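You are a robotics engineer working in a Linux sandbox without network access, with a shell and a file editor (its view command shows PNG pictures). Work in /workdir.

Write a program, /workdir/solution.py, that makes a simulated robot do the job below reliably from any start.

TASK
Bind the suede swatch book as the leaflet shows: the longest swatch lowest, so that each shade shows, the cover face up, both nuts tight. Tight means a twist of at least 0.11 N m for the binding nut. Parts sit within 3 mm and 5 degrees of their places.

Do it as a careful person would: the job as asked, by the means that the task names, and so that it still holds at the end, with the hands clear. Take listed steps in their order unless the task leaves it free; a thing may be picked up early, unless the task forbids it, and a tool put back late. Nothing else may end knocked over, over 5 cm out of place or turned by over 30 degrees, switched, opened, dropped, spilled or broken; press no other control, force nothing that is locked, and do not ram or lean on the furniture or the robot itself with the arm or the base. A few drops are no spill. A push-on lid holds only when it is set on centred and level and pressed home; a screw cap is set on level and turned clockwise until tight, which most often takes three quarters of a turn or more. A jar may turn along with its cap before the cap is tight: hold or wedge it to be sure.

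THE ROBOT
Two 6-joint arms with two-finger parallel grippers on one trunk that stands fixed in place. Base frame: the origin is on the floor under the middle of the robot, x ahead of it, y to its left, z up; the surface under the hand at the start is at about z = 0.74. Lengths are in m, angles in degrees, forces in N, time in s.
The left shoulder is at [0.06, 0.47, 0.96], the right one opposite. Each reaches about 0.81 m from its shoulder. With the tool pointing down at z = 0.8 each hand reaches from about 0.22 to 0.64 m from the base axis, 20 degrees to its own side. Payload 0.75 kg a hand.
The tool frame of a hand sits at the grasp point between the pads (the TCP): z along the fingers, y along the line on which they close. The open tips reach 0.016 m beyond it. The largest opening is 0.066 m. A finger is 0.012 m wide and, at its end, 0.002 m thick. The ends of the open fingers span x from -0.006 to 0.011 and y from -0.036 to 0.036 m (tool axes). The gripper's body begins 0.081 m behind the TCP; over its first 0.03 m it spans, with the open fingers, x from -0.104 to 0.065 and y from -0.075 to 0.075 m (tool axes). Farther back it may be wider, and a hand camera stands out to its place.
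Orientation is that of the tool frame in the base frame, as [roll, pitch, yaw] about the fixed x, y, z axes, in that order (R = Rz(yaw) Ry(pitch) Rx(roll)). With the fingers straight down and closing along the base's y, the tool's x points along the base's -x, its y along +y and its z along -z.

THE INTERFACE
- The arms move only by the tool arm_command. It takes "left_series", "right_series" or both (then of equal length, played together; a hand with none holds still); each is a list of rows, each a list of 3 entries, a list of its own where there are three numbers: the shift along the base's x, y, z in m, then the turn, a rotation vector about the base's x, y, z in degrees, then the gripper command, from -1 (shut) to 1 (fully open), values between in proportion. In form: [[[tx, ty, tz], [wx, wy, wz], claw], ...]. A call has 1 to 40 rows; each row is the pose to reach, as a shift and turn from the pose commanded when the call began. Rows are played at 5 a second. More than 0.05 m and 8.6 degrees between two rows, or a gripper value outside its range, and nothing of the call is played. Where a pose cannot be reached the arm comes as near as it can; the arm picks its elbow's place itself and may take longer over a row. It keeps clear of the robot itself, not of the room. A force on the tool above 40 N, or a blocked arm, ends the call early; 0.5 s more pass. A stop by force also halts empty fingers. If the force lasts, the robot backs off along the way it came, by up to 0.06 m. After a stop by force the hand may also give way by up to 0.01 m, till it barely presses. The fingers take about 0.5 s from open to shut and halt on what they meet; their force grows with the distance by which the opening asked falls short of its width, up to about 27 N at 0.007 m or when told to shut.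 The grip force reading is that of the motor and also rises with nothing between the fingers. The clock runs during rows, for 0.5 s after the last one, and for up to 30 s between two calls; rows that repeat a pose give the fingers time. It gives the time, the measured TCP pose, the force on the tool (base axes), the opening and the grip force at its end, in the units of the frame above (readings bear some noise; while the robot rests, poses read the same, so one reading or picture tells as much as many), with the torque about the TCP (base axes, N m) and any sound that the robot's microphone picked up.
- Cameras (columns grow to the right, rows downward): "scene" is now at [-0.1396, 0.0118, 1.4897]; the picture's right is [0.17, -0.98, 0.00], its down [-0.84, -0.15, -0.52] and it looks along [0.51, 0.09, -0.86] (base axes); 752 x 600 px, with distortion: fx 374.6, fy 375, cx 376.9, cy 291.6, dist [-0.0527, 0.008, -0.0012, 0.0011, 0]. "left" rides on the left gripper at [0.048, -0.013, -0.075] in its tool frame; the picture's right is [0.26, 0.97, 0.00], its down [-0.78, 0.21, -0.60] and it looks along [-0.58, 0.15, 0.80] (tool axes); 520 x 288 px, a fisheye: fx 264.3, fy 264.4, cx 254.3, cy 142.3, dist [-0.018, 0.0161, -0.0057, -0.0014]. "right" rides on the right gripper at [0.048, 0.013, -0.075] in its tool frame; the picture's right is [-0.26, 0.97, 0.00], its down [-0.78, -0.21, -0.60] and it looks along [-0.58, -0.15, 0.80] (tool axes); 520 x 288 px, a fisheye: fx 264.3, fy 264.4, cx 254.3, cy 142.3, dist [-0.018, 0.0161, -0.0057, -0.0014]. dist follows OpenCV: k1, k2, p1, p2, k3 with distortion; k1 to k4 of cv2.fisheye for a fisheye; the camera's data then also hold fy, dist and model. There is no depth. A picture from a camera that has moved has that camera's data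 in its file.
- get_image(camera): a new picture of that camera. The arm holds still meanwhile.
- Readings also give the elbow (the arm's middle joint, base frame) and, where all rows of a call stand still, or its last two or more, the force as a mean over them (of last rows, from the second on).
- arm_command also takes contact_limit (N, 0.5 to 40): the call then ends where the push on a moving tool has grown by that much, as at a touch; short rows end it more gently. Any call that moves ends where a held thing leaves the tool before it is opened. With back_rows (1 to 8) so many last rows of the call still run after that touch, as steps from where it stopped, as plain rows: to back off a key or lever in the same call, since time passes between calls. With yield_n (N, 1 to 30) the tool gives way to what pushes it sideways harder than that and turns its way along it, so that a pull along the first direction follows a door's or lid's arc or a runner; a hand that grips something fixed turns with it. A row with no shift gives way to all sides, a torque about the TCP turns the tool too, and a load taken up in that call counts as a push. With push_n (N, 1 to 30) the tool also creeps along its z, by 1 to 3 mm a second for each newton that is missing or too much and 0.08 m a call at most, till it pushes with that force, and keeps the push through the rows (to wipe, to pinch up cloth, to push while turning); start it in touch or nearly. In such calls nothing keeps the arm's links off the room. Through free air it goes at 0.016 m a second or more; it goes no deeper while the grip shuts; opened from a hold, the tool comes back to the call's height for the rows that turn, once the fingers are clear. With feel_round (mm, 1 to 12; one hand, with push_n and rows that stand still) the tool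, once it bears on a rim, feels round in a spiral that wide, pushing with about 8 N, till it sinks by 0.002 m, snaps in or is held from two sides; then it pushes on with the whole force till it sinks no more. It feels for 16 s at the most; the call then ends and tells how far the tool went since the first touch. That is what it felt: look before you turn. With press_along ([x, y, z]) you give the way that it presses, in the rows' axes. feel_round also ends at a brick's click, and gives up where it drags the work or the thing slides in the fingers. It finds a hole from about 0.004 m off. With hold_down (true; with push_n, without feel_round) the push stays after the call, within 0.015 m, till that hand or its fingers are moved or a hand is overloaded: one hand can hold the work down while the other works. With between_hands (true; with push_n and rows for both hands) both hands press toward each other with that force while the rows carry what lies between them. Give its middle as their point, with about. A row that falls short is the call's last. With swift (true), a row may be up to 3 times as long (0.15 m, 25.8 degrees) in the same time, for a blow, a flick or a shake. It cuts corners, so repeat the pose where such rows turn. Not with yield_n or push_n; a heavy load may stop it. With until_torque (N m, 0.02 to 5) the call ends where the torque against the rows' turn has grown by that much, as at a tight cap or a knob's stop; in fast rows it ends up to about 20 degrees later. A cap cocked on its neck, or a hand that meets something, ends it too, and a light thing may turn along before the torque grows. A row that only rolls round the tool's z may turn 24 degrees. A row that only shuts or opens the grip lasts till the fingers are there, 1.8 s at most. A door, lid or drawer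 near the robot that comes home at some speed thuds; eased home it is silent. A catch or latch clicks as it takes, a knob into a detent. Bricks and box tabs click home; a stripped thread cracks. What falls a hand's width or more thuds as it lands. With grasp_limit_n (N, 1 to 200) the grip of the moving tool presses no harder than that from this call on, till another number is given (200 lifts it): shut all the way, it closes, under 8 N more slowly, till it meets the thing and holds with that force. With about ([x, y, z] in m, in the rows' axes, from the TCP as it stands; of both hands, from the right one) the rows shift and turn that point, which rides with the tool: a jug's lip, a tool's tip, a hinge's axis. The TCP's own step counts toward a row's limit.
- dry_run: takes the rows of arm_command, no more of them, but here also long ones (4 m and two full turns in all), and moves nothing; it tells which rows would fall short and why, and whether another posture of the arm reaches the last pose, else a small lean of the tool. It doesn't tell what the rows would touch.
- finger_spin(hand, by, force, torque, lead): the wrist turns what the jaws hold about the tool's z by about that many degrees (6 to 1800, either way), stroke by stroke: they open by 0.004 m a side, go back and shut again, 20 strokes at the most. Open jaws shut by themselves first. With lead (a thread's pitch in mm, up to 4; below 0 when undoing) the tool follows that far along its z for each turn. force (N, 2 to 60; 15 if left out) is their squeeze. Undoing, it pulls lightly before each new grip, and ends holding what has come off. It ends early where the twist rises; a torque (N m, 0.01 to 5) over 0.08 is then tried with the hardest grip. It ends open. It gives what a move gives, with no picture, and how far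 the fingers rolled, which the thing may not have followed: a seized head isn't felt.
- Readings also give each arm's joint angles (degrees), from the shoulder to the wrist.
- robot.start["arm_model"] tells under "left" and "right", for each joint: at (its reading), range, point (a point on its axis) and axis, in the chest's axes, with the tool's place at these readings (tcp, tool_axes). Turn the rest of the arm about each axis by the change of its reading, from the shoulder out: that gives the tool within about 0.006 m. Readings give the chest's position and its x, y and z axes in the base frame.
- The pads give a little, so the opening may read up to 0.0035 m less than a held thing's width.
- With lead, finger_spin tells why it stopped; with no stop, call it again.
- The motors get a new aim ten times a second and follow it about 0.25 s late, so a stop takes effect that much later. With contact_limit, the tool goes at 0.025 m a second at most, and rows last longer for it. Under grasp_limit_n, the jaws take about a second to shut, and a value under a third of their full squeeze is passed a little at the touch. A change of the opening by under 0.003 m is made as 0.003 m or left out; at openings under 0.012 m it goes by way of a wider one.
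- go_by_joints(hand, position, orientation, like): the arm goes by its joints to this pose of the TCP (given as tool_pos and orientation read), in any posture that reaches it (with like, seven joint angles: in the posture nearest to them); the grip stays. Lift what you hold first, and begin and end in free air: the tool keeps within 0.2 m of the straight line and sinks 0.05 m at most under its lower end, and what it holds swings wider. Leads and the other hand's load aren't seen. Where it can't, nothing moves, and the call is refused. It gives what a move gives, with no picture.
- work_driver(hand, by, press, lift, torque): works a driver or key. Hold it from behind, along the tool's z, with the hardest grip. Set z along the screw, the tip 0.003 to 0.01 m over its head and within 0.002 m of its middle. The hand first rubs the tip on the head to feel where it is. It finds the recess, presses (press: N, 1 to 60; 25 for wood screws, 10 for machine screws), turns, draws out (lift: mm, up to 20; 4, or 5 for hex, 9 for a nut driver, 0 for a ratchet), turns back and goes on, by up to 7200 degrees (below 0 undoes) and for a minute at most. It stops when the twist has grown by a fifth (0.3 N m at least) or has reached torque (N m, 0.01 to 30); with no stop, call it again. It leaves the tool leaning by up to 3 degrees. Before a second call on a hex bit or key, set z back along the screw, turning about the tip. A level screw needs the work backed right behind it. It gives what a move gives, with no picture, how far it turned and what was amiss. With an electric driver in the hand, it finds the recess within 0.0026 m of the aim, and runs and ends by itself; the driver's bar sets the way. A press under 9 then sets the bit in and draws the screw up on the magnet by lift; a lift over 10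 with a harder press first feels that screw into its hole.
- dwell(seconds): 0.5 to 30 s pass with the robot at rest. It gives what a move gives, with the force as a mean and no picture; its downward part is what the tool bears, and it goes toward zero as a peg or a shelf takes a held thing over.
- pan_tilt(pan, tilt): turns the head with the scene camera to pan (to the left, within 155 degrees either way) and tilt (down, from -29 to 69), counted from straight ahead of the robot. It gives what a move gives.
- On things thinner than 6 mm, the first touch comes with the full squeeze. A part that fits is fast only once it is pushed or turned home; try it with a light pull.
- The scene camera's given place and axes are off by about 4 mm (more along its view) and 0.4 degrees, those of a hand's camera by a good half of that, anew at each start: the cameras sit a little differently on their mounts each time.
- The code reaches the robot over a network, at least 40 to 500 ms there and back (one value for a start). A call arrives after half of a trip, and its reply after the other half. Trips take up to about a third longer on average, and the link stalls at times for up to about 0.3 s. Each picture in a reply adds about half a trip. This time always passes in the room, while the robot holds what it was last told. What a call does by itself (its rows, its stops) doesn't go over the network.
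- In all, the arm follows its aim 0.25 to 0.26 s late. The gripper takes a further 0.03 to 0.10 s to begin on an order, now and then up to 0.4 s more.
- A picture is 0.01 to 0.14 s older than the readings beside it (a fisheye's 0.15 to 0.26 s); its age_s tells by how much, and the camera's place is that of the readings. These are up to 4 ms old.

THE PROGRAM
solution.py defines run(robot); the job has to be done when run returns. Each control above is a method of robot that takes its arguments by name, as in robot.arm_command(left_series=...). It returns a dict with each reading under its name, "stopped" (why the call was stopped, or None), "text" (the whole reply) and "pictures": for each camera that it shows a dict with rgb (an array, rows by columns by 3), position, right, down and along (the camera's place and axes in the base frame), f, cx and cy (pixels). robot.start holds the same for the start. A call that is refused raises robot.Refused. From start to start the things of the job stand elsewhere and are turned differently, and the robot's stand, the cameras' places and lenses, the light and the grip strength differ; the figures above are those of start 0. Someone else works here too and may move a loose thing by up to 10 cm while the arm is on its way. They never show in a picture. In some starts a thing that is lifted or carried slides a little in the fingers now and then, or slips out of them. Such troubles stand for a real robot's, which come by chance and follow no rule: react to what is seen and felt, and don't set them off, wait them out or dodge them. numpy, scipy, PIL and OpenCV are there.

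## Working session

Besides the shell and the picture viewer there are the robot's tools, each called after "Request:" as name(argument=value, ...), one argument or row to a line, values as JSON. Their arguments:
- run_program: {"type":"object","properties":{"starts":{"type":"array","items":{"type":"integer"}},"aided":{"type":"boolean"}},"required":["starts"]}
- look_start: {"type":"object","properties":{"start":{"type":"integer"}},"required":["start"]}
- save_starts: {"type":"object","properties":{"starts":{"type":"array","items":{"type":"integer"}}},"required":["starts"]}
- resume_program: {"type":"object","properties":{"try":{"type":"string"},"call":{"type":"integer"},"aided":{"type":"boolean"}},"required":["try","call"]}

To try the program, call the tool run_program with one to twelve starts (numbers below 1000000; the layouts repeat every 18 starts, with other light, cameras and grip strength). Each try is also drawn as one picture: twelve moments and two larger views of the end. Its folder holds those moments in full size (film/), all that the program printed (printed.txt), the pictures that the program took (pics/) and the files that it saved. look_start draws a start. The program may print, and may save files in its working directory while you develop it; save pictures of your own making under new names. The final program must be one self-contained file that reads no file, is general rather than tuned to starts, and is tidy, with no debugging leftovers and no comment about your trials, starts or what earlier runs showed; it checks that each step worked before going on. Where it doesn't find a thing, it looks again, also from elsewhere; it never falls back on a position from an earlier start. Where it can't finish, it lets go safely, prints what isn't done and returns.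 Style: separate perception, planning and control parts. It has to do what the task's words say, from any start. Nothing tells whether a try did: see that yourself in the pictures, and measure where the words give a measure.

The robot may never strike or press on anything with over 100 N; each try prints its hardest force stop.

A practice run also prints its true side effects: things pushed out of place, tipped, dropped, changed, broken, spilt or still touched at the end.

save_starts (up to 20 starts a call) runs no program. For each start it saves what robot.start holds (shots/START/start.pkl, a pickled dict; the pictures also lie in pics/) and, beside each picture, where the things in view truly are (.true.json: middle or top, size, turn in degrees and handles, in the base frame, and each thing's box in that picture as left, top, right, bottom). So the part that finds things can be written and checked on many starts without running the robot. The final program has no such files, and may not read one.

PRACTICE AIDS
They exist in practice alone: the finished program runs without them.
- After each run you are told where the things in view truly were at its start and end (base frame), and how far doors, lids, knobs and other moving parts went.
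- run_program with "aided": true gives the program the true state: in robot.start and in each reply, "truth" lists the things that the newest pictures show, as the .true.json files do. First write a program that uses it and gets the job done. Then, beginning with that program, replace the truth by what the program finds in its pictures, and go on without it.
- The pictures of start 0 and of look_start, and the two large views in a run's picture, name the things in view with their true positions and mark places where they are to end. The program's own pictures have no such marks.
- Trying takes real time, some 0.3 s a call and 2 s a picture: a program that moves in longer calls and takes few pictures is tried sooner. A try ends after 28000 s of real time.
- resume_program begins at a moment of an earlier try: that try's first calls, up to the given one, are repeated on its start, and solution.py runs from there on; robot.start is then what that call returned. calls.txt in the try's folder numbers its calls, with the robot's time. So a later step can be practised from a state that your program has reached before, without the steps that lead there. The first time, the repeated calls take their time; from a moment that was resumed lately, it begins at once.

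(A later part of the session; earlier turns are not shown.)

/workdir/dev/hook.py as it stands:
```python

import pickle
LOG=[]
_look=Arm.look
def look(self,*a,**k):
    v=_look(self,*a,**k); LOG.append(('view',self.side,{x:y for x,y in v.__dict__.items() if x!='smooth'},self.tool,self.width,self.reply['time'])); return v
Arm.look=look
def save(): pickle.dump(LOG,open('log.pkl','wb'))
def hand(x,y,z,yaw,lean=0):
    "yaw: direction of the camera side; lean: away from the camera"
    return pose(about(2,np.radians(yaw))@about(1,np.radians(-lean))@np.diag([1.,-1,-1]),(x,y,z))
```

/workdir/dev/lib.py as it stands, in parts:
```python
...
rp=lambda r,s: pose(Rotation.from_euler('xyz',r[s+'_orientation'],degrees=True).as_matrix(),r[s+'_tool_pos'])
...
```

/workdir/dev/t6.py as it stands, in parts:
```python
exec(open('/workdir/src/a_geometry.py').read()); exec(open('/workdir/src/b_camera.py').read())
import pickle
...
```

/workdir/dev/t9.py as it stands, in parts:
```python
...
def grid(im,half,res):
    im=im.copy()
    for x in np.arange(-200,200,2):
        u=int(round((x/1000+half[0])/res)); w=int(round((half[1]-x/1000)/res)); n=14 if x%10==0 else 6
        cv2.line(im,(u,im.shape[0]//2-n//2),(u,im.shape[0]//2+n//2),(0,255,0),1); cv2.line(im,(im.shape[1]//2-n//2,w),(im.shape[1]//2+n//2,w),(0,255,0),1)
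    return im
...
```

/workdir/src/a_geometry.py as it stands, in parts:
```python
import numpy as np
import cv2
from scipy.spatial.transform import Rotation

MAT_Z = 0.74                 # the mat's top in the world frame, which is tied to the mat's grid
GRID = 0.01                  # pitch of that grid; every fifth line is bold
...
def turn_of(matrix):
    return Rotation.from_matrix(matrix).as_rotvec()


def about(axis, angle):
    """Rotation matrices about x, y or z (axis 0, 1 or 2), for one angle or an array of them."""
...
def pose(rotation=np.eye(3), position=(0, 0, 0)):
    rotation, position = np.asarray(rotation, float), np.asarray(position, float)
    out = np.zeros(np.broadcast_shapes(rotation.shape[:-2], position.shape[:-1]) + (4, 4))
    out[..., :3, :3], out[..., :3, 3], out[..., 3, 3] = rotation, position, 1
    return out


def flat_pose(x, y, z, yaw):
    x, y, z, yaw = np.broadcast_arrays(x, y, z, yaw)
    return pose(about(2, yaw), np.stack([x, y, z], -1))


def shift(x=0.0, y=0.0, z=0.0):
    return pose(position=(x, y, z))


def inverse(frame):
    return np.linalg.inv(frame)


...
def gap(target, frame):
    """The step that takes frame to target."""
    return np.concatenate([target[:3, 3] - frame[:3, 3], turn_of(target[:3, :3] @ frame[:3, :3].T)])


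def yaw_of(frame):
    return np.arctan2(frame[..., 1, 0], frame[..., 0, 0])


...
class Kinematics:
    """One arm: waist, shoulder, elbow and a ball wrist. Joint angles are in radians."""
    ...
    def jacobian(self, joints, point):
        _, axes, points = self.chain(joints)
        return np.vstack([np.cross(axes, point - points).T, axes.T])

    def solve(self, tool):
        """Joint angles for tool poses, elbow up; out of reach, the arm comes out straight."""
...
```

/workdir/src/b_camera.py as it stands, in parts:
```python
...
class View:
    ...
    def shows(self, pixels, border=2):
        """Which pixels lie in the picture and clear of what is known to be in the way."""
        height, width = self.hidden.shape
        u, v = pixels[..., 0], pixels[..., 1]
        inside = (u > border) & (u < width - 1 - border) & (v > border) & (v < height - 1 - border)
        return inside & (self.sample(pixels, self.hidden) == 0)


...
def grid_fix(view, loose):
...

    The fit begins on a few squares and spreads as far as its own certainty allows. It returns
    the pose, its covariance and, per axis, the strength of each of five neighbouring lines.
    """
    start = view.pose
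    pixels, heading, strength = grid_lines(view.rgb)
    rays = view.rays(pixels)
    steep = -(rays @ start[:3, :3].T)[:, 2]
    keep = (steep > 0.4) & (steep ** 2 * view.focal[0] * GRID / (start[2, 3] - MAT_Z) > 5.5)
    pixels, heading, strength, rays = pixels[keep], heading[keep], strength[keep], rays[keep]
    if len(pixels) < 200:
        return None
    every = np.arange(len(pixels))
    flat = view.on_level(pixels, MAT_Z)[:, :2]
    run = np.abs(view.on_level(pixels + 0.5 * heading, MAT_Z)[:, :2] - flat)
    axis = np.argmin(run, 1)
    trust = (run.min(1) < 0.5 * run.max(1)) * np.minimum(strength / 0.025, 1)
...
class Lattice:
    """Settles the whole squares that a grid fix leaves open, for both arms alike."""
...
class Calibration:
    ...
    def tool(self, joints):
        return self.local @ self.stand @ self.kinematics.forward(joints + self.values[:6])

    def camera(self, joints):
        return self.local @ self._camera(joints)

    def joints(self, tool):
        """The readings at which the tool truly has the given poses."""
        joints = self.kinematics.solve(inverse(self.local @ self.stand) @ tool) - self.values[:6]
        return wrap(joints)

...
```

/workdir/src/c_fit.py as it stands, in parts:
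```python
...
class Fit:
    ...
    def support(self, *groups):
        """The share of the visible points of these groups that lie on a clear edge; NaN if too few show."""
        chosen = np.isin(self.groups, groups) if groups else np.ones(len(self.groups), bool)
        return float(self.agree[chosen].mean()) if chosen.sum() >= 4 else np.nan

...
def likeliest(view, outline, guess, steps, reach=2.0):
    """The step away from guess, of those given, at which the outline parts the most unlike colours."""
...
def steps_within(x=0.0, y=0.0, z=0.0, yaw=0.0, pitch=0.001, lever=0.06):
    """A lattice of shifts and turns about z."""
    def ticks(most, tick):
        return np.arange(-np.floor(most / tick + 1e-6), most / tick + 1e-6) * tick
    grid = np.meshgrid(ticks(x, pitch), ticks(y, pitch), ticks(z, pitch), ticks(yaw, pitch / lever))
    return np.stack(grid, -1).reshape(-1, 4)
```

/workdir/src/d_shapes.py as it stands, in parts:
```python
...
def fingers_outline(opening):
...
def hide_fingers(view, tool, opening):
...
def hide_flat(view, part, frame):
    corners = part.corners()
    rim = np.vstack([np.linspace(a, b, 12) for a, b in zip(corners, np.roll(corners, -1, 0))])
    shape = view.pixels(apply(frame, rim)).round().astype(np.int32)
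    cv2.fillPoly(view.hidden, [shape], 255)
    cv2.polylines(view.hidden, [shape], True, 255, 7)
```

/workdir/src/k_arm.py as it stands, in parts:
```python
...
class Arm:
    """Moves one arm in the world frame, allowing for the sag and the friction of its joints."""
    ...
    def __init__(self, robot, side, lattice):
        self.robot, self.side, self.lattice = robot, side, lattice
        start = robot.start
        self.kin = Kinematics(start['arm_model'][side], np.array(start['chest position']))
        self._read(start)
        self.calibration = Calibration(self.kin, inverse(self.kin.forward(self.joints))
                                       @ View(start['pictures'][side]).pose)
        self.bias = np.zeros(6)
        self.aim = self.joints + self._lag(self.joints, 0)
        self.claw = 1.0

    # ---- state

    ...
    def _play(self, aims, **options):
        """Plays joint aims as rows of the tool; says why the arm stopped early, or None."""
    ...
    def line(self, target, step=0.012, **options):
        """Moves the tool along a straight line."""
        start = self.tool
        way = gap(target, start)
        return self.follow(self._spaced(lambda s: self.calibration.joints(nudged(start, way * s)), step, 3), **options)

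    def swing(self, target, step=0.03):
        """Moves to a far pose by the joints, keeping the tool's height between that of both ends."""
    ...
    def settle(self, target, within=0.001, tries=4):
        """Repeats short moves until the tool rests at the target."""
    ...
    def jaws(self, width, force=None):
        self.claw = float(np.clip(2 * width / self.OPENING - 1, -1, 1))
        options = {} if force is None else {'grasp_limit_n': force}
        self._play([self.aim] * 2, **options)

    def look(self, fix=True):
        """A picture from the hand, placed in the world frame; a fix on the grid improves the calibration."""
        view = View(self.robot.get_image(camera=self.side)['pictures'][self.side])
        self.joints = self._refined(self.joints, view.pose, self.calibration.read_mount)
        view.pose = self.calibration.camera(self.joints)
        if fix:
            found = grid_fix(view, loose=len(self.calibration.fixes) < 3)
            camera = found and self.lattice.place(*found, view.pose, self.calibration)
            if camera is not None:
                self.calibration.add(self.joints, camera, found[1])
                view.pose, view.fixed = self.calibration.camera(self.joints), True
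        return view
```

View /tmp/a.png

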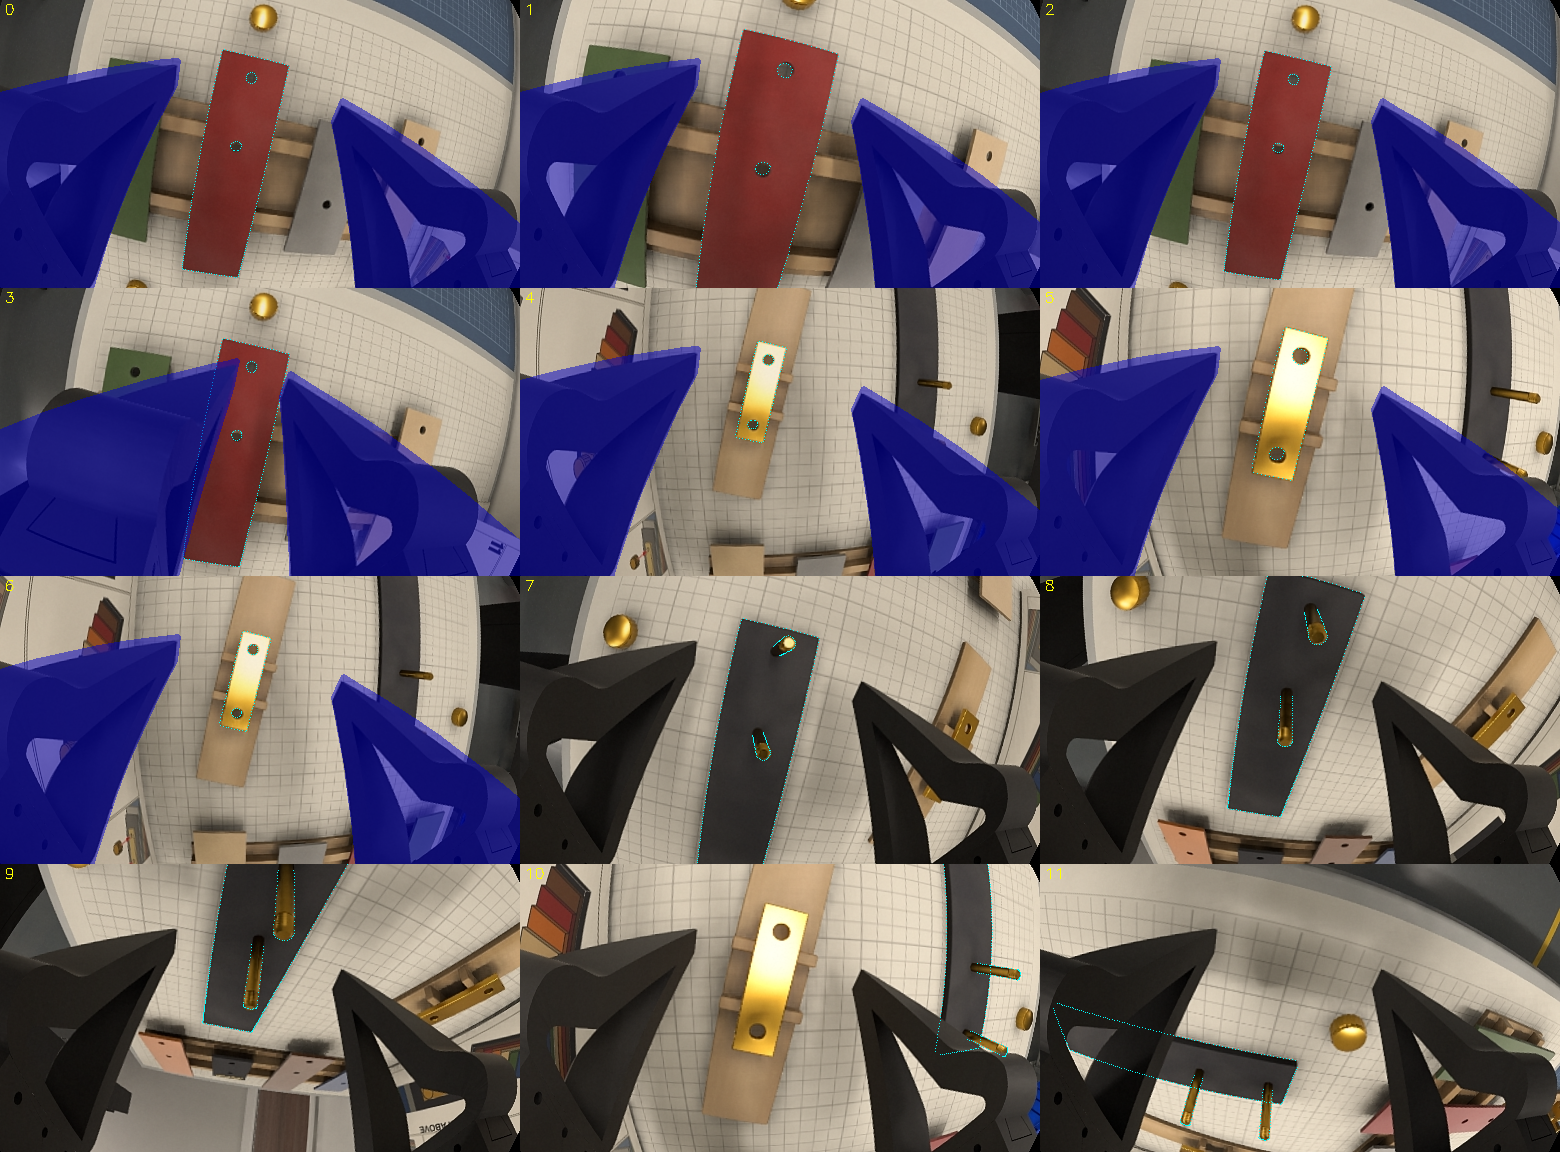

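```bash
cd /workdir && python - <<'E'
s=open('src/b_camera.py').read()
s=s.replace("keep = (steep > 0.4) & (steep ** 2 * view.focal[0] * GRID / (start[2, 3] - MAT_Z) > 5.5)","keep = (steep > 0.4) & (steep ** 2 * view.focal[0] * GRID / (start[2, 3] - MAT_Z) > 5.5) & view.shows(pixels)")
open('src/b_camera.py','w').write(s)
s=open('src/k_arm.py').read()
s=s.replace("""        view.pose = self.calibration.camera(self.joints)
        if fix:""","""        view.pose = self.calibration.camera(self.joints)
        hide_fingers(view, self.tool, self.width)
        if self.held:
            hide_flat(view, self.held[0], self.tool @ self.held[1])
        if fix:""")
s=s.replace("        self.claw = 1.0\n","        self.claw = 1.0\n        self.held = None\n")
s+='''
    def measure_mount(self, views):
        """Finds where the camera sits on the hand from the outline of the open fingers."""
        calibration, outline = self.calibration, fingers_outline(self.width)
        views = [copy.copy(view) for view in views]
        for view in views:
            view.pose, view.hidden = calibration.read_mount, 0 * view.hidden
        guess = likeliest(views[-1], lambda eye: outline, np.eye(4), steps_within(0.009, 0.006, 0.0105, pitch=0.0015), 3)
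        fit = Fit(views, lambda eye: outline, guess, [0.005] * 3 + [0.002] * 3)
        if min(fit.support(0), fit.support(2)) < 0.5:
            return False
        calibration.mean[6:9] = gap(inverse(fit.frame) @ calibration.read_mount, calibration.read_mount)[:3]
        calibration.spread[6:9] = 0.0004
        return True
'''
open('src/k_arm.py','w').write(s)
s=open('src/a_geometry.py').read()
s=s.replace("import numpy as np\nimport cv2\n","import copy\n\nimport cv2\nimport numpy as np\n")
open('src/a_geometry.py','w').write(s)
E
cat >> dev/hook.py <<'E'
np.set_printoptions(precision=2,suppress=True,linewidth=220,sign=' ',floatmode='fixed')
def show(F): return np.array([*(F[:3,3]*1000),*np.degrees(turn_of(F[:3,:3]@about(2,-yaw_of(F))))[:2],np.degrees(yaw_of(F))])
def sg(g): return np.array([*(g[:3]*1000),*np.degrees(g[3:])])
def tframe(t,part):
    yaw=np.radians(t['yaw']); return flat_pose(*t['centre'][:2],part.rest+part.thick,yaw)@shift(-(part.head+part.tail)/2)
def truth(robot):
    T={}
    for t in robot.start['truth']: T.setdefault(t['name'],[]).append(t)
    return T
def grasp_(part,gx,flip,lean,depth=0.002):
    return pose(about(2,flip*np.pi)@about(1,-np.radians(lean))@np.diag([1.,-1,-1]),(gx,0,-part.thick-depth))@shift(-.0047,0,-.0165)
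LEVEL=(0.01,0.01,0.0003,0.003,0.003,0.1)
def unmask(v,a):
    v.hidden=0*v.hidden; return v
E
cat > dev/x1.py <<'E'
def run(robot):
    lat=Lattice(); L,R=Arm(robot,'left',lat),Arm(robot,'right',lat); T=truth(robot)
    try:
        L.swing(hand(.25,.5,1.05,180)); a=R
        vs=[]
        for P in (hand(.36,.0,.88,180),hand(.40,.0,.86,90,25),hand(.40,-.02,.86,-90,-10),hand(.36,-.02,.86,180,-15),hand(.38,.09,.84,90,30)):
            a.swing(P); vs.append(a.look()); print(vs[-1].fixed,end=' ')
            if len(vs)==3: print(a.measure_mount(vs),a.calibration.mean[6:9]*1000,a.calibration.values[6:9]*1000)
        g=likeliest(vs[-1],board_outline,shift(z=-.005)@tframe(T['back board'][0],BOARD),steps_within(.012,.012,0,.09))
        book=Fit(vs[-1:],board_outline,g,LEVEL).frame; print('book',show(book))
        part=LEAVES[0]; G=grasp_(part,0.0,1,25); F=tframe(T[part.name][0],part)
        a.swing(shift(z=.07)@F@G); v=a.look()
        F=Fit([v],part.outline,likeliest(v,part.outline,F,steps_within(.012,.012,0,.09)),LEVEL).frame; print(show(F))
        a.jaws(.06); a.line(shift(z=.015)@F@G); a.settle(shift(z=.012)@F@G); v=a.look(); F=Fit([v],part.outline,F,LEVEL).frame; print(show(F),v.fixed)
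        a.line(F@G,step=.0015); print('at grasp',sg(gap(F@G,a.tool))); a.settle(F@G); print('at grasp',sg(gap(F@G,a.tool)))
        a.look(); a.jaws(0,10); print(a.reply['text'][:300],a.width,a.reply['right_finger_force'])
        def inhand():
            v=a.look(); h=v.hidden; v.hidden=0*h
            f=Fit([v],part.outline,a.tool@a.held[1],(.004,.002,.004,.05,.1,.05)); a.held=(part,inverse(a.tool)@f.frame)
            print('held',v.fixed,show(G@a.held[1]),'world',show(f.frame),np.array([f.support(k) for k in range(6)]),a.width); return v
        a.held=(part,inverse(a.tool)@F); inhand()
        a.line(shift(z=.01)@a.tool,step=.004); inhand()
        a.line(shift(z=.04)@a.tool); inhand()
        over=lambda h: book@shift(z=POST_TOP-MAT_Z+part.thick+h)@inverse(a.held[1])
        a.swing(over(.02)); inhand(); a.line(over(.012),step=.0015); inhand()
        for j in (0,3,4,2,1):
            out=[]
            for d in [1]*14+[-1]*22+[1]*8:
                aim=a.aim.copy(); aim[j]+=np.radians(0.06)*d; q=a.joints.copy(); a._play([aim]); out.append(np.degrees(a.joints-q)[j])
            print(j,' '.join('%d'%round(100*x) for x in out))
        inhand()
    finally: save()
E
cat > dev/mk.sh <<'E'
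#!/bin/sh
cd /workdir; cat src/[a-y]_*.py dev/hook.py $1 > solution.py
E
chmod +x dev/mk.sh; dev/mk.sh dev/x1.py
```

```text
(no output)
```

Request:
run_program(
  starts=[3],
  aided=true,
)

```text
start 3: the program ran to its end; ended at 242 s after 251 calls; force stops 0; side effects: sb brown is still touched; picture: runs/008_start3/film.png
truly, at the start (base frame, m): back board middle [0.382, 0.05, 0.763], turned -90.0 degrees; brown swatch middle [0.477, -0.129, 0.758], turned -85.0 degrees; red swatch middle [0.393, 0.288, 0.758], turned -92.0 degrees; orange swatch middle [0.327, -0.143, 0.758], turned -85.0 degrees; beige swatch middle [0.543, 0.284, 0.758], turned -92.0 degrees; green swatch middle [0.318, 0.29, 0.758], turned -92.0 degrees; blue swatch middle [0.552, -0.122, 0.758], turned -85.0 degrees; grey swatch middle [0.468, 0.286, 0.758], turned -92.0 degrees; front cover middle [0.402, -0.136, 0.758], turned -85.0 degrees; binding plate middle [0.52, 0.091, 0.757], turned -103.0 degrees; binding nut middle [0.396, 0.402, 0.746], turned 162.0 degrees; binding nut middle [0.29, 0.12, 0.746], turned -153.0 degrees; swatch rack middle [0.44, -0.133, 0.748], turned -85.0 degrees; swatch rack middle [0.43, 0.287, 0.748], turned -92.0 degrees; plate rest middle [0.52, 0.091, 0.747], turned -103.0 degrees; swatch book leaflet middle [0.672, 0.062, 0.885], turned -91.0 degrees
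truly, at the end (base frame, m): back board middle [0.382, 0.05, 0.763], turned -90.0 degrees; brown swatch middle [0.384, 0.049, 0.792], turned -89.0 degrees; red swatch middle [0.393, 0.288, 0.758], turned -92.0 degrees; orange swatch middle [0.328, -0.143, 0.758], turned -85.0 degrees; beige swatch middle [0.543, 0.284, 0.758], turned -92.0 degrees; green swatch middle [0.318, 0.29, 0.758], turned -92.0 degrees; blue swatch middle [0.552, -0.122, 0.758], turned -85.0 degrees; grey swatch middle [0.468, 0.286, 0.758], turned -92.0 degrees; front cover middle [0.402, -0.136, 0.758], turned -85.0 degrees; binding plate middle [0.52, 0.091, 0.757], turned -103.0 degrees; binding nut middle [0.396, 0.402, 0.746], turned 162.0 degrees; binding nut middle [0.29, 0.12, 0.746], turned -153.0 degrees; plate rest middle [0.52, 0.091, 0.747], turned -103.0 degrees; swatch rack middle [0.43, 0.287, 0.748], turned -92.0 degrees; swatch rack middle [0.44, -0.133, 0.748], turned -85.0 degrees; swatch book leaflet middle [0.672, 0.062, 0.885], turned -91.0 degrees
True True True True [ 0.68  0.60 -6.12] [-0.36  0.83 -5.49]
True True book [383.95 102.70 739.64   0.00  -0.03 -89.52]
[474.21 -78.32 758.89   0.03  -0.08 -84.70]
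[474.13 -78.17 758.72  -0.17  -0.11 -84.68] True
at grasp [ 0.63  1.06  0.39  0.27  0.06 -0.52]
at grasp [ 0.16 -0.37  0.27 -0.08 -0.00 -0.33]
time: 41.7
left_tool_pos: [0.2488, 0.501, 1.0496]
left_orientation: [179.6, 0.1, 179.8]
left_wrist_force: [0.7, 1.0, 0.0]
left_mean force: [1.17, 0.57, 0.21]
left_wrist_torque: [-0.03, 0.04, -0.03]
left_grip_width: 0.066
left_finger_force: 0.0
left_joint angles: [-8.9, -32.1, 0.0, 121.4, -0.4, 90.6, 0.0444 7.6
held True [ 0.84  0.07  0.23  0.32 -0.62 -0.71] world [475.47 -77.89 759.07  -0.45  -0.85 -85.13] [ 0.58  0.62  0.97   nan  0.58  0.63] 0.0444
held True [ 0.83  0.19 -0.17 -0.68 -0.48 -0.67] world [475.54 -78.06 769.73  -0.47   0.10 -84.81] [ 0.60  0.62  0.97   nan  0.80  0.40] 0.0444
held True [ 0.90  0.13 -0.14 -0.31 -0.25 -0.74] world [474.76 -78.84 809.56  -0.06  -0.10 -85.20] [ 0.87  0.74  0.97   nan  0.85  0.61] 0.0444
held True [ 0.92 -0.04  0.33  1.74 -0.31 -0.70] world [379.77 101.48 805.89  -0.29  -1.89 -89.06] [ 0.90  0.91  0.94   nan  0.74  0.64] 0.0444
held True [ 0.85  0.07 -0.12  0.10 -0.28 -0.72] world [383.78 102.60 799.35  -0.06   1.59 -89.12] [ 0.92  0.91  0.98   nan  0.69  0.59] 0.0444
0 0 -1 1 0 -1 1 0 2 0 3 2 -1 -2 10 1 1 1 0 -1 0 1 -2 -1 0 1 -2 0 -7 -8 -6 -6 -1 -11 -5 -3 -9 -4 -1 1 -1 3 -1 1 -1
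3 0 0 0 -6 0 0 28 0 0 0 0 0 4 -3 4 -1 1 -4 0 4 0 0 0 -16 0 0 0 1 -2 -8 0 -2 0 0 0 2 -16 0 -4 0 0 0 -4 -4
4 6 26 16 1 2 1 -8 -2 0 -3 75 0 -1 0 0 -3 3 18 1 0 23 -6 -100 -8 5 0 -47 -20 1 18 3 9 9 30 3 1 -13 0 0 -5 -26 -1 1 0
2 0 0 0 -5 -3 -1 2 7 24 21 19 1 0 20 0 -3 -1 -47 -65 0 16 -1 0 0 2 1 1 0 1 -5 -15 14 0 2 0 6 1 -1 -4 5 -2 1 64 -2
1 -2 1 0 2 4 -2 2 1 -2 2 1 1 60 2 1 0 3 1 0 -2 0 0 0 1 -3 -2 -1 -1 -2 -2 -2 2 -5 -1 -6 -10 -1 -3 -4 -5 -1 0 -1 -1
held True [ 0.89 -0.02  0.25  1.47  0.24 -0.50] world [385.30 100.27 792.84   0.09   0.70 -88.99] [ 0.91  0.90  0.95   nan  0.61  0.64] 0.0444
```

```bash
cd /workdir && sed -n 25,45p runs/008_start3/calls.txt | cut -c1-150; cat > dev/x2.py <<'E'
def run(robot):
    out=[]
    def go(t,w=(0,0,0),n=1,rest=0,**k):
        rows=[[[x*(i+1)/n for x in t],[x*(i+1)/n for x in w],-1] for i in range(n)]
        r=robot.arm_command(right_series=rows+rows[-1:]*rest,**k)
        out.append((t,w,n,{k:v for k,v in r.items() if k.startswith('right') or k=='time'}))
    go((0,0,.01),n=4)
    for i in range(6): go((0,0,0))
    for ax in range(3):
        for d in [1]*16+[-1]*24+[1]*8: go(tuple(np.eye(3)[ax]*d*.0004))
    for i in range(6): go((0,0,0))
    for ax in range(3):
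        for d in [1]*8+[-1]*12+[1]*4: go(tuple(np.eye(3)[ax]*d*.001),n=4,rest=2)
    pickle.dump(out,open('steps.pkl','wb'))
E
dev/mk.sh dev/x2.py
```

```text
25 45.4 s arm_command
26 45.6 s get_image
27 48.2 s arm_command
28 48.3 s get_image
29 50.3 s arm_command
30 50.5 s get_image
31 51.5 s arm_command
32 52.3 s arm_command
33 53.2 s arm_command
34 54.1 s arm_command
35 54.9 s arm_command
36 55.8 s arm_command
37 56.7 s arm_command
38 57.5 s arm_command
39 58.4 s arm_command
40 59.3 s arm_command
41 60.1 s arm_command
42 61.0 s arm_command
43 61.9 s arm_command
44 62.7 s arm_command
45 63.6 s arm_command
```

Request:
resume_program(
  try="008_start3",
  call=30,
)

```text
start 3: the program ran to its end; ended at 322 s after 229 calls; force stops 0; side effects: sb brown is still touched; picture: runs/009_start3/film.png
truly, at the start (base frame, m): back board middle [0.382, 0.05, 0.763], turned -90.0 degrees; brown swatch middle [0.477, -0.129, 0.758], turned -85.0 degrees; red swatch middle [0.393, 0.288, 0.758], turned -92.0 degrees; orange swatch middle [0.327, -0.143, 0.758], turned -85.0 degrees; beige swatch middle [0.543, 0.284, 0.758], turned -92.0 degrees; green swatch middle [0.318, 0.29, 0.758], turned -92.0 degrees; blue swatch middle [0.552, -0.122, 0.758], turned -85.0 degrees; grey swatch middle [0.468, 0.286, 0.758], turned -92.0 degrees; front cover middle [0.402, -0.136, 0.758], turned -85.0 degrees; binding plate middle [0.52, 0.091, 0.757], turned -103.0 degrees; binding nut middle [0.396, 0.402, 0.746], turned 162.0 degrees; binding nut middle [0.29, 0.12, 0.746], turned -153.0 degrees; swatch rack middle [0.44, -0.133, 0.748], turned -85.0 degrees; swatch rack middle [0.43, 0.287, 0.748], turned -92.0 degrees; plate rest middle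 [0.52, 0.091, 0.747], turned -103.0 degrees; swatch book leaflet middle [0.672, 0.062, 0.885], turned -91.0 degrees
truly, at the end (base frame, m): back board middle [0.382, 0.05, 0.763], turned -90.0 degrees; brown swatch middle [0.385, 0.05, 0.803], turned -89.0 degrees; red swatch middle [0.393, 0.288, 0.758], turned -92.0 degrees; orange swatch middle [0.328, -0.143, 0.758], turned -85.0 degrees; beige swatch middle [0.543, 0.284, 0.758], turned -92.0 degrees; green swatch middle [0.318, 0.29, 0.758], turned -92.0 degrees; blue swatch middle [0.552, -0.122, 0.758], turned -85.0 degrees; grey swatch middle [0.468, 0.286, 0.758], turned -92.0 degrees; front cover middle [0.402, -0.136, 0.758], turned -85.0 degrees; binding plate middle [0.52, 0.091, 0.757], turned -103.0 degrees; binding nut middle [0.396, 0.402, 0.746], turned 162.0 degrees; binding nut middle [0.29, 0.12, 0.746], turned -153.0 degrees; plate rest middle [0.52, 0.091, 0.747], turned -103.0 degrees; swatch rack middle [0.43, 0.287, 0.748], turned -92.0 degrees; swatch rack middle [0.44, -0.133, 0.748], turned -85.0 degrees; swatch book leaflet middle [0.672, 0.062, 0.885], turned -91.0 degrees
```

```bash
cd /workdir/dev && cat > t15.py <<'E'
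from lib import *
import matplotlib; matplotlib.use('Agg'); import matplotlib.pyplot as plt
O=pickle.load(open('/workdir/runs/009_start3/steps.pkl','rb'))
S=pickle.load(open('/workdir/shots/3/start.pkl','rb')); K=Kinematics(S['arm_model']['right'],np.array(S['chest position']))
cmd=np.cumsum([o[0] for o in O],0); R=[rp(o[3],'right') for o in O]
q=np.array([K.solve(r) for r in R]); aim=np.array([K.solve(shift(*(c-cmd[0]))@R[0]) for c in cmd])
tau=np.array([K.jacobian(a,r[:3,3]).T@np.r_[o[3]['right_wrist_force'],o[3]['right_wrist_torque']] for a,r,o in zip(q,R,O)])
fig,ax=plt.subplots(9,1,figsize=(16,13),sharex=True)
for j in range(6):
    ax[j].plot(np.degrees(aim[:,j]-q[0,j]),'k'); ax[j].plot(np.degrees(q[:,j]-q[0,j]),'r.-'); b=ax[j].twinx(); b.plot(tau[:,j],'b',lw=.5); ax[j].grid()
for j in range(3): ax[6+j].plot(1000*(cmd[:,j]-cmd[0,j]),'k'); ax[6+j].plot([1000*(r[j,3]-R[0][j,3]) for r in R],'r.-'); ax[6+j].grid()
plt.tight_layout(); plt.savefig('/tmp/a.png',dpi=95)
E
python t15.py
```

```text
Traceback (most recent call last):
  File "/workdir/dev/t15.py", line 2, in <module>
    import matplotlib; matplotlib.use('Agg'); import matplotlib.pyplot as plt
    ^^^^^^^^^^^^^^^^^
ModuleNotFoundError: No module named 'matplotlib'
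```

View /tmp/a.png

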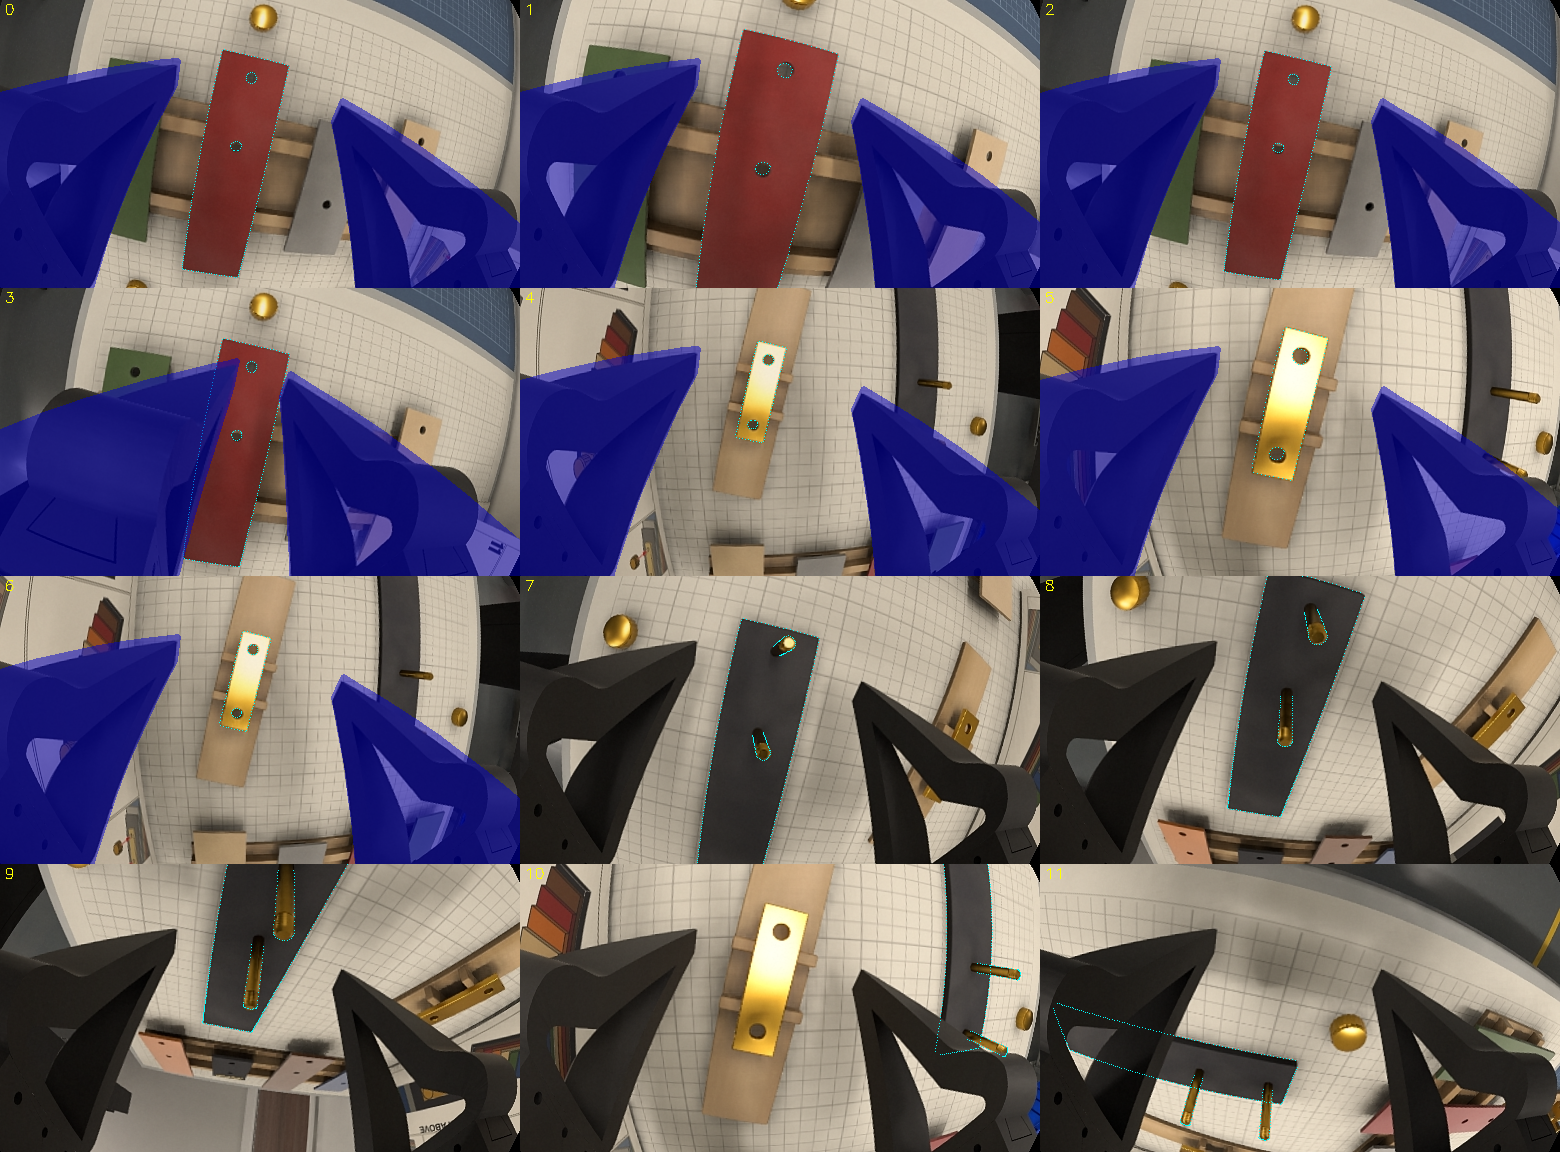

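```bash
cd /workdir/dev && cat >> lib.py <<'E'
def plot(panels,w=1400,h=110,path='/tmp/a.png'):
    "panels: list of (label,[series...]); all series of a panel share a scale"
    out=[]
    for label,ss in panels:
        im=np.full((h,w,3),255,np.uint8); lo=min(np.nanmin(s) for s in ss); hi=max(np.nanmax(s) for s in ss)+1e-9
        for s,c in zip(ss,((0,0,0),(0,0,255),(255,0,0),(0,150,0))):
            p=np.stack([np.linspace(5,w-5,len(s)),h-5-(np.asarray(s)-lo)/(hi-lo)*(h-10)],1).astype(np.int32); cv2.polylines(im,[p],False,c,1,cv2.LINE_AA)
        cv2.putText(im,'%s [%.2f %.2f]'%(label,lo,hi),(4,12),0,0.45,(0,90,0),1); im[-1]=160; out.append(im)
    cv2.imwrite(path,np.vstack(out))
E
sed -i '/matplotlib/d;/^fig,ax/,$d' t15.py; cat >> t15.py <<'E'
plot([('q%d'%j,[np.degrees(aim[:,j]-q[0,j]),np.degrees(q[:,j]-q[0,j])]) for j in range(6)]+[('xyz'[j],[1000*(cmd[:,j]-cmd[0,j]),[1000*(r[j,3]-R[0][j,3]) for r in R]]) for j in range(3)]+[('F',list(np.array([o[3]['right_wrist_force'] for o in O]).T))])
E
python t15.py
```

```text
(no output)
```

View /tmp/a.png

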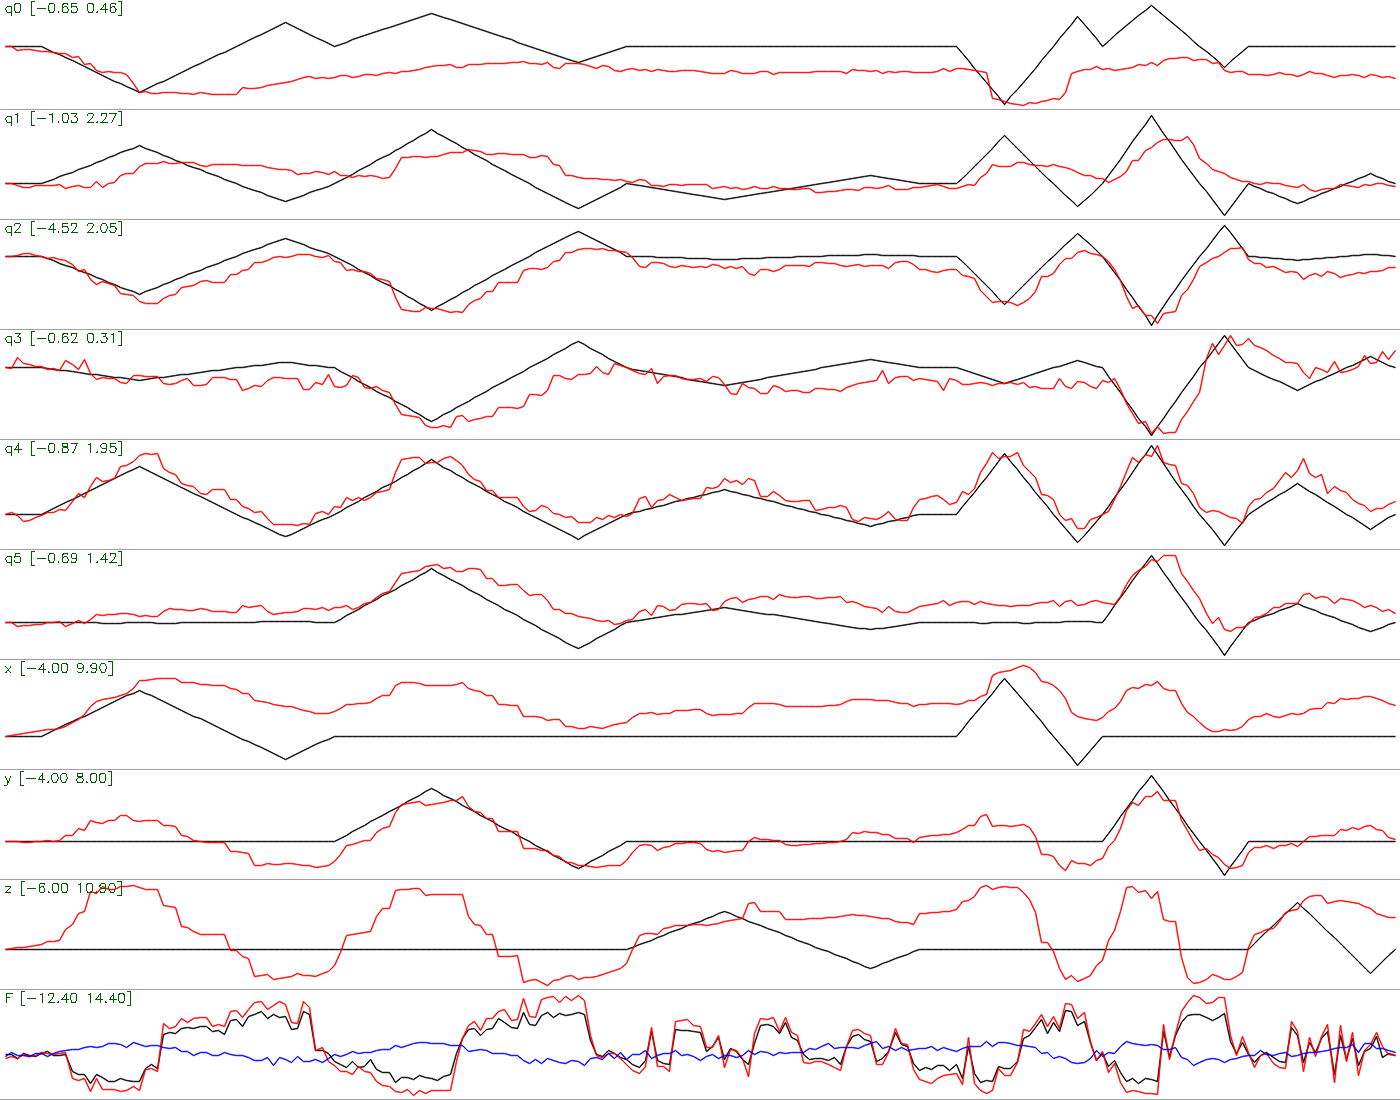

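```bash
cd /workdir/dev && sed -i '$d' t15.py && cat >> t15.py <<'E'
qq=np.radians([o[3]['right_joint angles'] for o in O])[:,Kinematics.JOINTS]
print(np.degrees(qq[0]), np.degrees(K.crook))
lag=np.degrees(aim-q); P=[]
for j in range(6):
    A=np.c_[lag[:,j],np.ones(len(lag))]; c=np.linalg.lstsq(A,tau[:,j],rcond=None)[0]
    print(j,c,np.std(tau[:,j]-A@c),np.std(tau[:,j]))
    P.append(('tau%d'%j,[A@c,tau[:,j]]))
plot(P,h=170)
for i in list(range(205,229)): print(i,O[i][0][2]*1000,np.array(O[i][3]['right_tool_pos'])*1000,tau[i],np.degrees(qq[i]),O[i][3].get('right_mean force'))
E
python t15.py
```

```text
[  54.40   59.30   45.10   21.40   58.30  131.20] 11.224625291555915
0 [-1.27  0.38] 0.6697440054424882 0.7084315866478819
1 [ 0.43  0.56] 0.9497964933010585 0.9775577565593954
2 [-2.59  1.89] 1.6261040217353426 1.9897196735870823
3 [ 0.09 -0.04] 0.13075304888329944 0.13118959601416136
4 [ 1.31  0.28] 1.682536517328726 1.7030072568313657
5 [-0.11 -0.04] 0.02597827232643838 0.033158879054667925
205 1.0 [ 385.60   87.30  811.20] [ 0.35  1.92  2.07 -0.19  1.18 -0.02] [  54.10   59.40   44.40   21.50   58.80  131.50] [-4.18, -5.71, -0.95]
206 1.0 [ 385.60   87.30  811.60] [ 0.41  0.63  0.70  0.06  0.41 -0.03] [  54.10   59.40   44.30   21.50   58.90  131.50] [-1.69, -2.33, -1.36]
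207 1.0 [ 385.90   87.50  812.10] [ 0.09  1.21  0.91 -0.05  0.35  0.00] [  54.10   59.30   44.30   21.50   58.90  131.50] [-1.03, -1.68, -2.0]
208 1.0 [ 385.60   87.20  812.30] [ 0.01  1.67  1.64 -0.23  0.85 -0.05] [  54.10   59.30   44.20   21.40   59.10  131.60] [-2.37, -3.42, -1.96]
209 1.0 [ 385.40   87.50  813.40] [ 0.20  1.58  1.85 -0.16  1.13 -0.03] [  54.10   59.30   44.10   21.40   59.30  131.60] [-3.85, -5.13, -1.45]
210 1.0 [ 385.70   87.50  814.90] [ 0.38  1.49  1.88 -0.13  1.21 -0.04] [  54.10   59.30   43.80   21.40   59.50  131.70] [-4.02, -5.49, -1.46]
211 1.0 [ 386.00   87.80  815.30] [-0.86 -0.07 -1.60 -0.02 -1.66 -0.02] [  54.10   59.30   43.80   21.40   59.40  131.70] [5.11, 6.65, -1.8]
212 1.0 [ 385.80   87.40  815.50] [-0.53  0.19 -0.89 -0.03 -1.07 -0.02] [  54.10   59.20   43.80   21.40   59.60  131.70] [2.64, 3.96, -2.22]
213 -1.0 [ 386.00   88.00  816.90] [ 0.20  1.74  2.12 -0.21  1.37 -0.04] [  54.10   59.20   43.60   21.30   59.80  131.80] [-2.93, -4.57, -1.3]
214 -1.0 [ 386.50   88.60  817.60] [-0.06  0.11 -0.50  0.05 -0.57  0.01] [  54.10   59.20   43.50   21.30   59.50  131.80] [2.79, 4.34, -1.03]
215 -1.0 [ 386.60   88.60  817.80] [-0.07  0.98  0.94 -0.15  0.50 -0.02] [  54.10   59.20   43.50   21.30   59.50  131.80] [-1.67, -2.32, -0.46]
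216 -1.0 [ 386.70   88.80  817.90] [-0.54 -0.09 -0.73 -0.03 -0.72  0.04] [  54.10   59.20   43.50   21.30   59.50  131.80] [2.73, 4.27, -0.54]
217 -1.0 [ 387.50   88.80  816.40] [-0.39 -0.68 -1.68  0.09 -1.38  0.01] [  54.10   59.20   43.80   21.30   59.00  131.80] [4.85, 6.57, -0.48]
218 -1.0 [ 387.30   88.70  816.80] [ 0.89  1.50  2.70 -0.11  2.06  0.04] [  54.10   59.20   43.70   21.30   59.20  131.80] [-6.75, -9.22, 0.28]
219 -1.0 [ 388.00   89.50  816.90] [-0.03 -1.12 -1.76  0.17 -1.26  0.02] [  54.10   59.20   43.70   21.30   58.90  131.80] [3.58, 5.63, 0.29]
220 -1.0 [ 387.90   89.40  816.80] [ 0.46  0.50  1.02 -0.02  0.82 -0.01] [  54.10   59.20   43.80   21.30   58.90  131.80] [-2.41, -3.57, 0.77]
221 -1.0 [ 388.10   89.70  816.70] [-0.12 -1.32 -1.53  0.16 -0.91  0.04] [  54.10   59.20   43.80   21.40   58.70  131.70] [3.19, 4.77, 0.7]
222 -1.0 [ 388.00   89.50  816.40] [ 0.19  1.75  2.37 -0.31  1.57 -0.02] [  54.10   59.20   43.80   21.40   58.80  131.70] [-3.16, -4.37, 0.73]
223 -1.0 [ 388.30   89.80  816.00] [ 0.30 -0.69 -0.20  0.14  0.19  0.01] [  54.10   59.20   43.90   21.40   58.60  131.60] [0.07, 0.06, 1.68]
224 -1.0 [ 388.30   89.90  815.70] [ 0.38 -0.86 -0.58  0.19 -0.12  0.04] [  54.10   59.30   43.90   21.40   58.50  131.60] [0.04, 0.34, 0.86]
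225 1.0 [ 388.10   89.50  814.80] [-0.44 -0.76 -1.30  0.05 -0.97  0.06] [  54.10   59.30   44.00   21.40   58.40  131.60] [3.4, 4.26, 0.78]
226 1.0 [ 387.80   89.30  814.50] [ 1.50  0.07  0.15  0.37  0.17  0.04] [  54.10   59.30   44.10   21.40   58.50  131.60] [-0.74, -0.23, 0.14]
227 1.0 [ 387.30   88.50  814.10] [ 0.13  0.46  0.55 -0.08  0.31 -0.02] [  54.10   59.30   44.10   21.40   58.60  131.60] [0.5, 1.38, -0.19]
228 1.0 [ 387.10   88.30  814.10] [ 0.41  1.00  0.95 -0.03  0.46  0.02] [  54.10   59.30   44.10   21.40   58.70  131.60] [-1.64, -2.27, -0.5]
```

View /tmp/a.png

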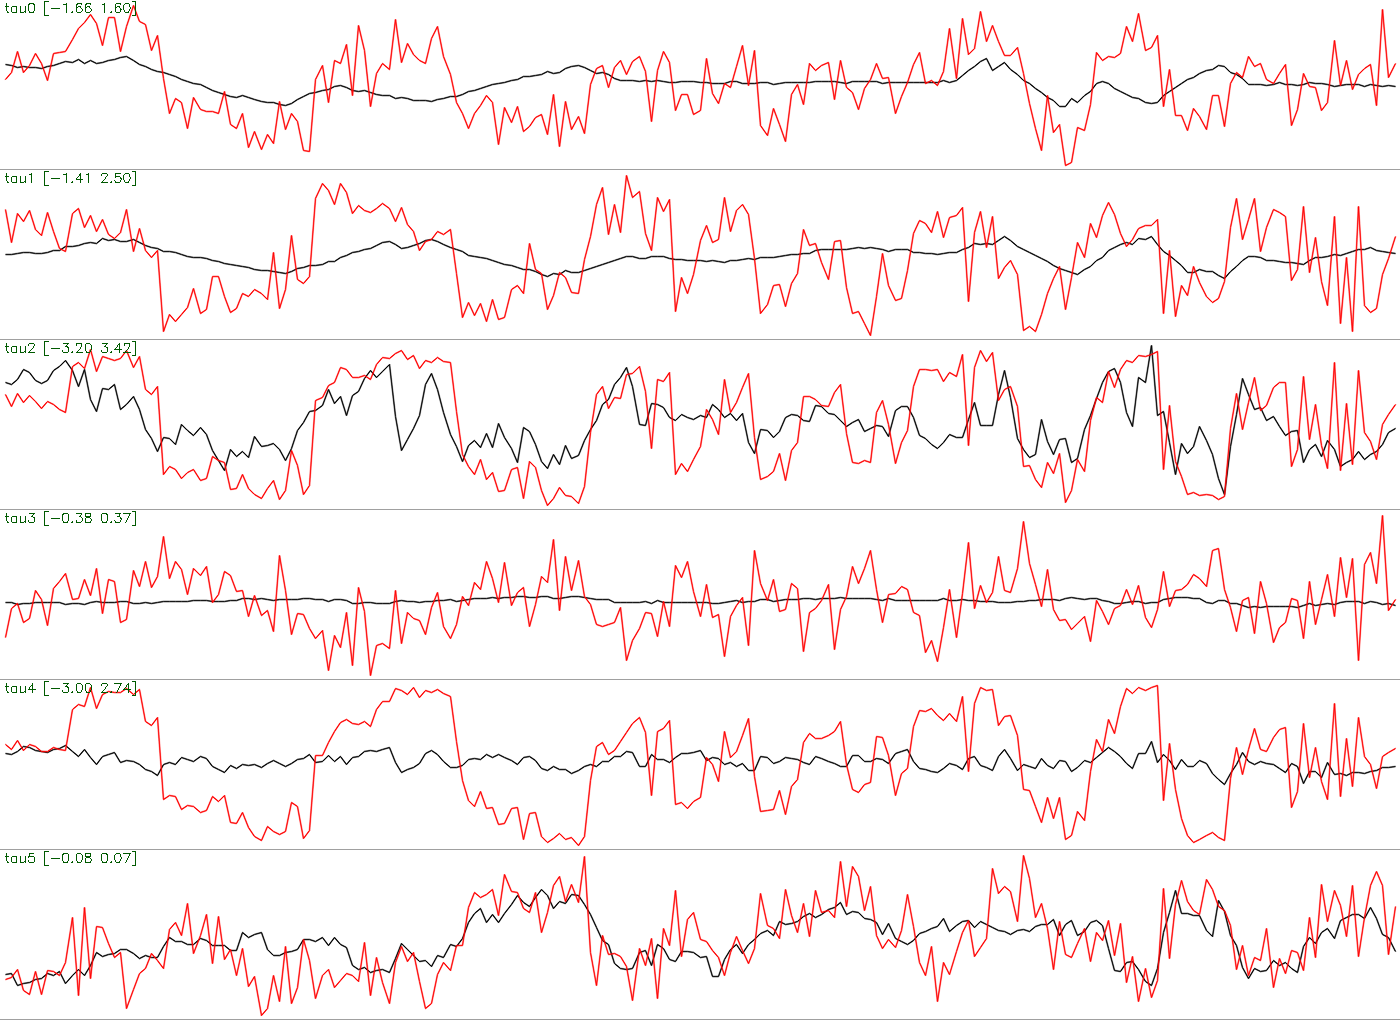

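```bash
cd /workdir && cat > dev/x3.py <<'E'
def run(robot):
    lat=Lattice(); a=Arm(robot,'right',lat); out=[]
    for reach in (.40,.50,.575):
        a.swing(hand(.06+reach*.8,-.47+reach*.6,.84,180))
        for name,j,d,n in (('null',0,0,5),('tiny',5,.002,10),('q5',5,.1,12),('q4',4,.06,20),('q3',3,.06,20),('q1',1,.06,20),('q0',0,.06,16)):
            Q=[a.joints.copy()]
            for i in range(n):
                aim=a.aim.copy(); aim[j]+=np.radians(d); a._play([aim]); Q.append(a.joints.copy())
            out.append((reach,name,np.degrees(np.array(Q)-Q[0])))
    pickle.dump(out,open('steps.pkl','wb'))
E
dev/mk.sh dev/x3.py
```

```text
(no output)
```

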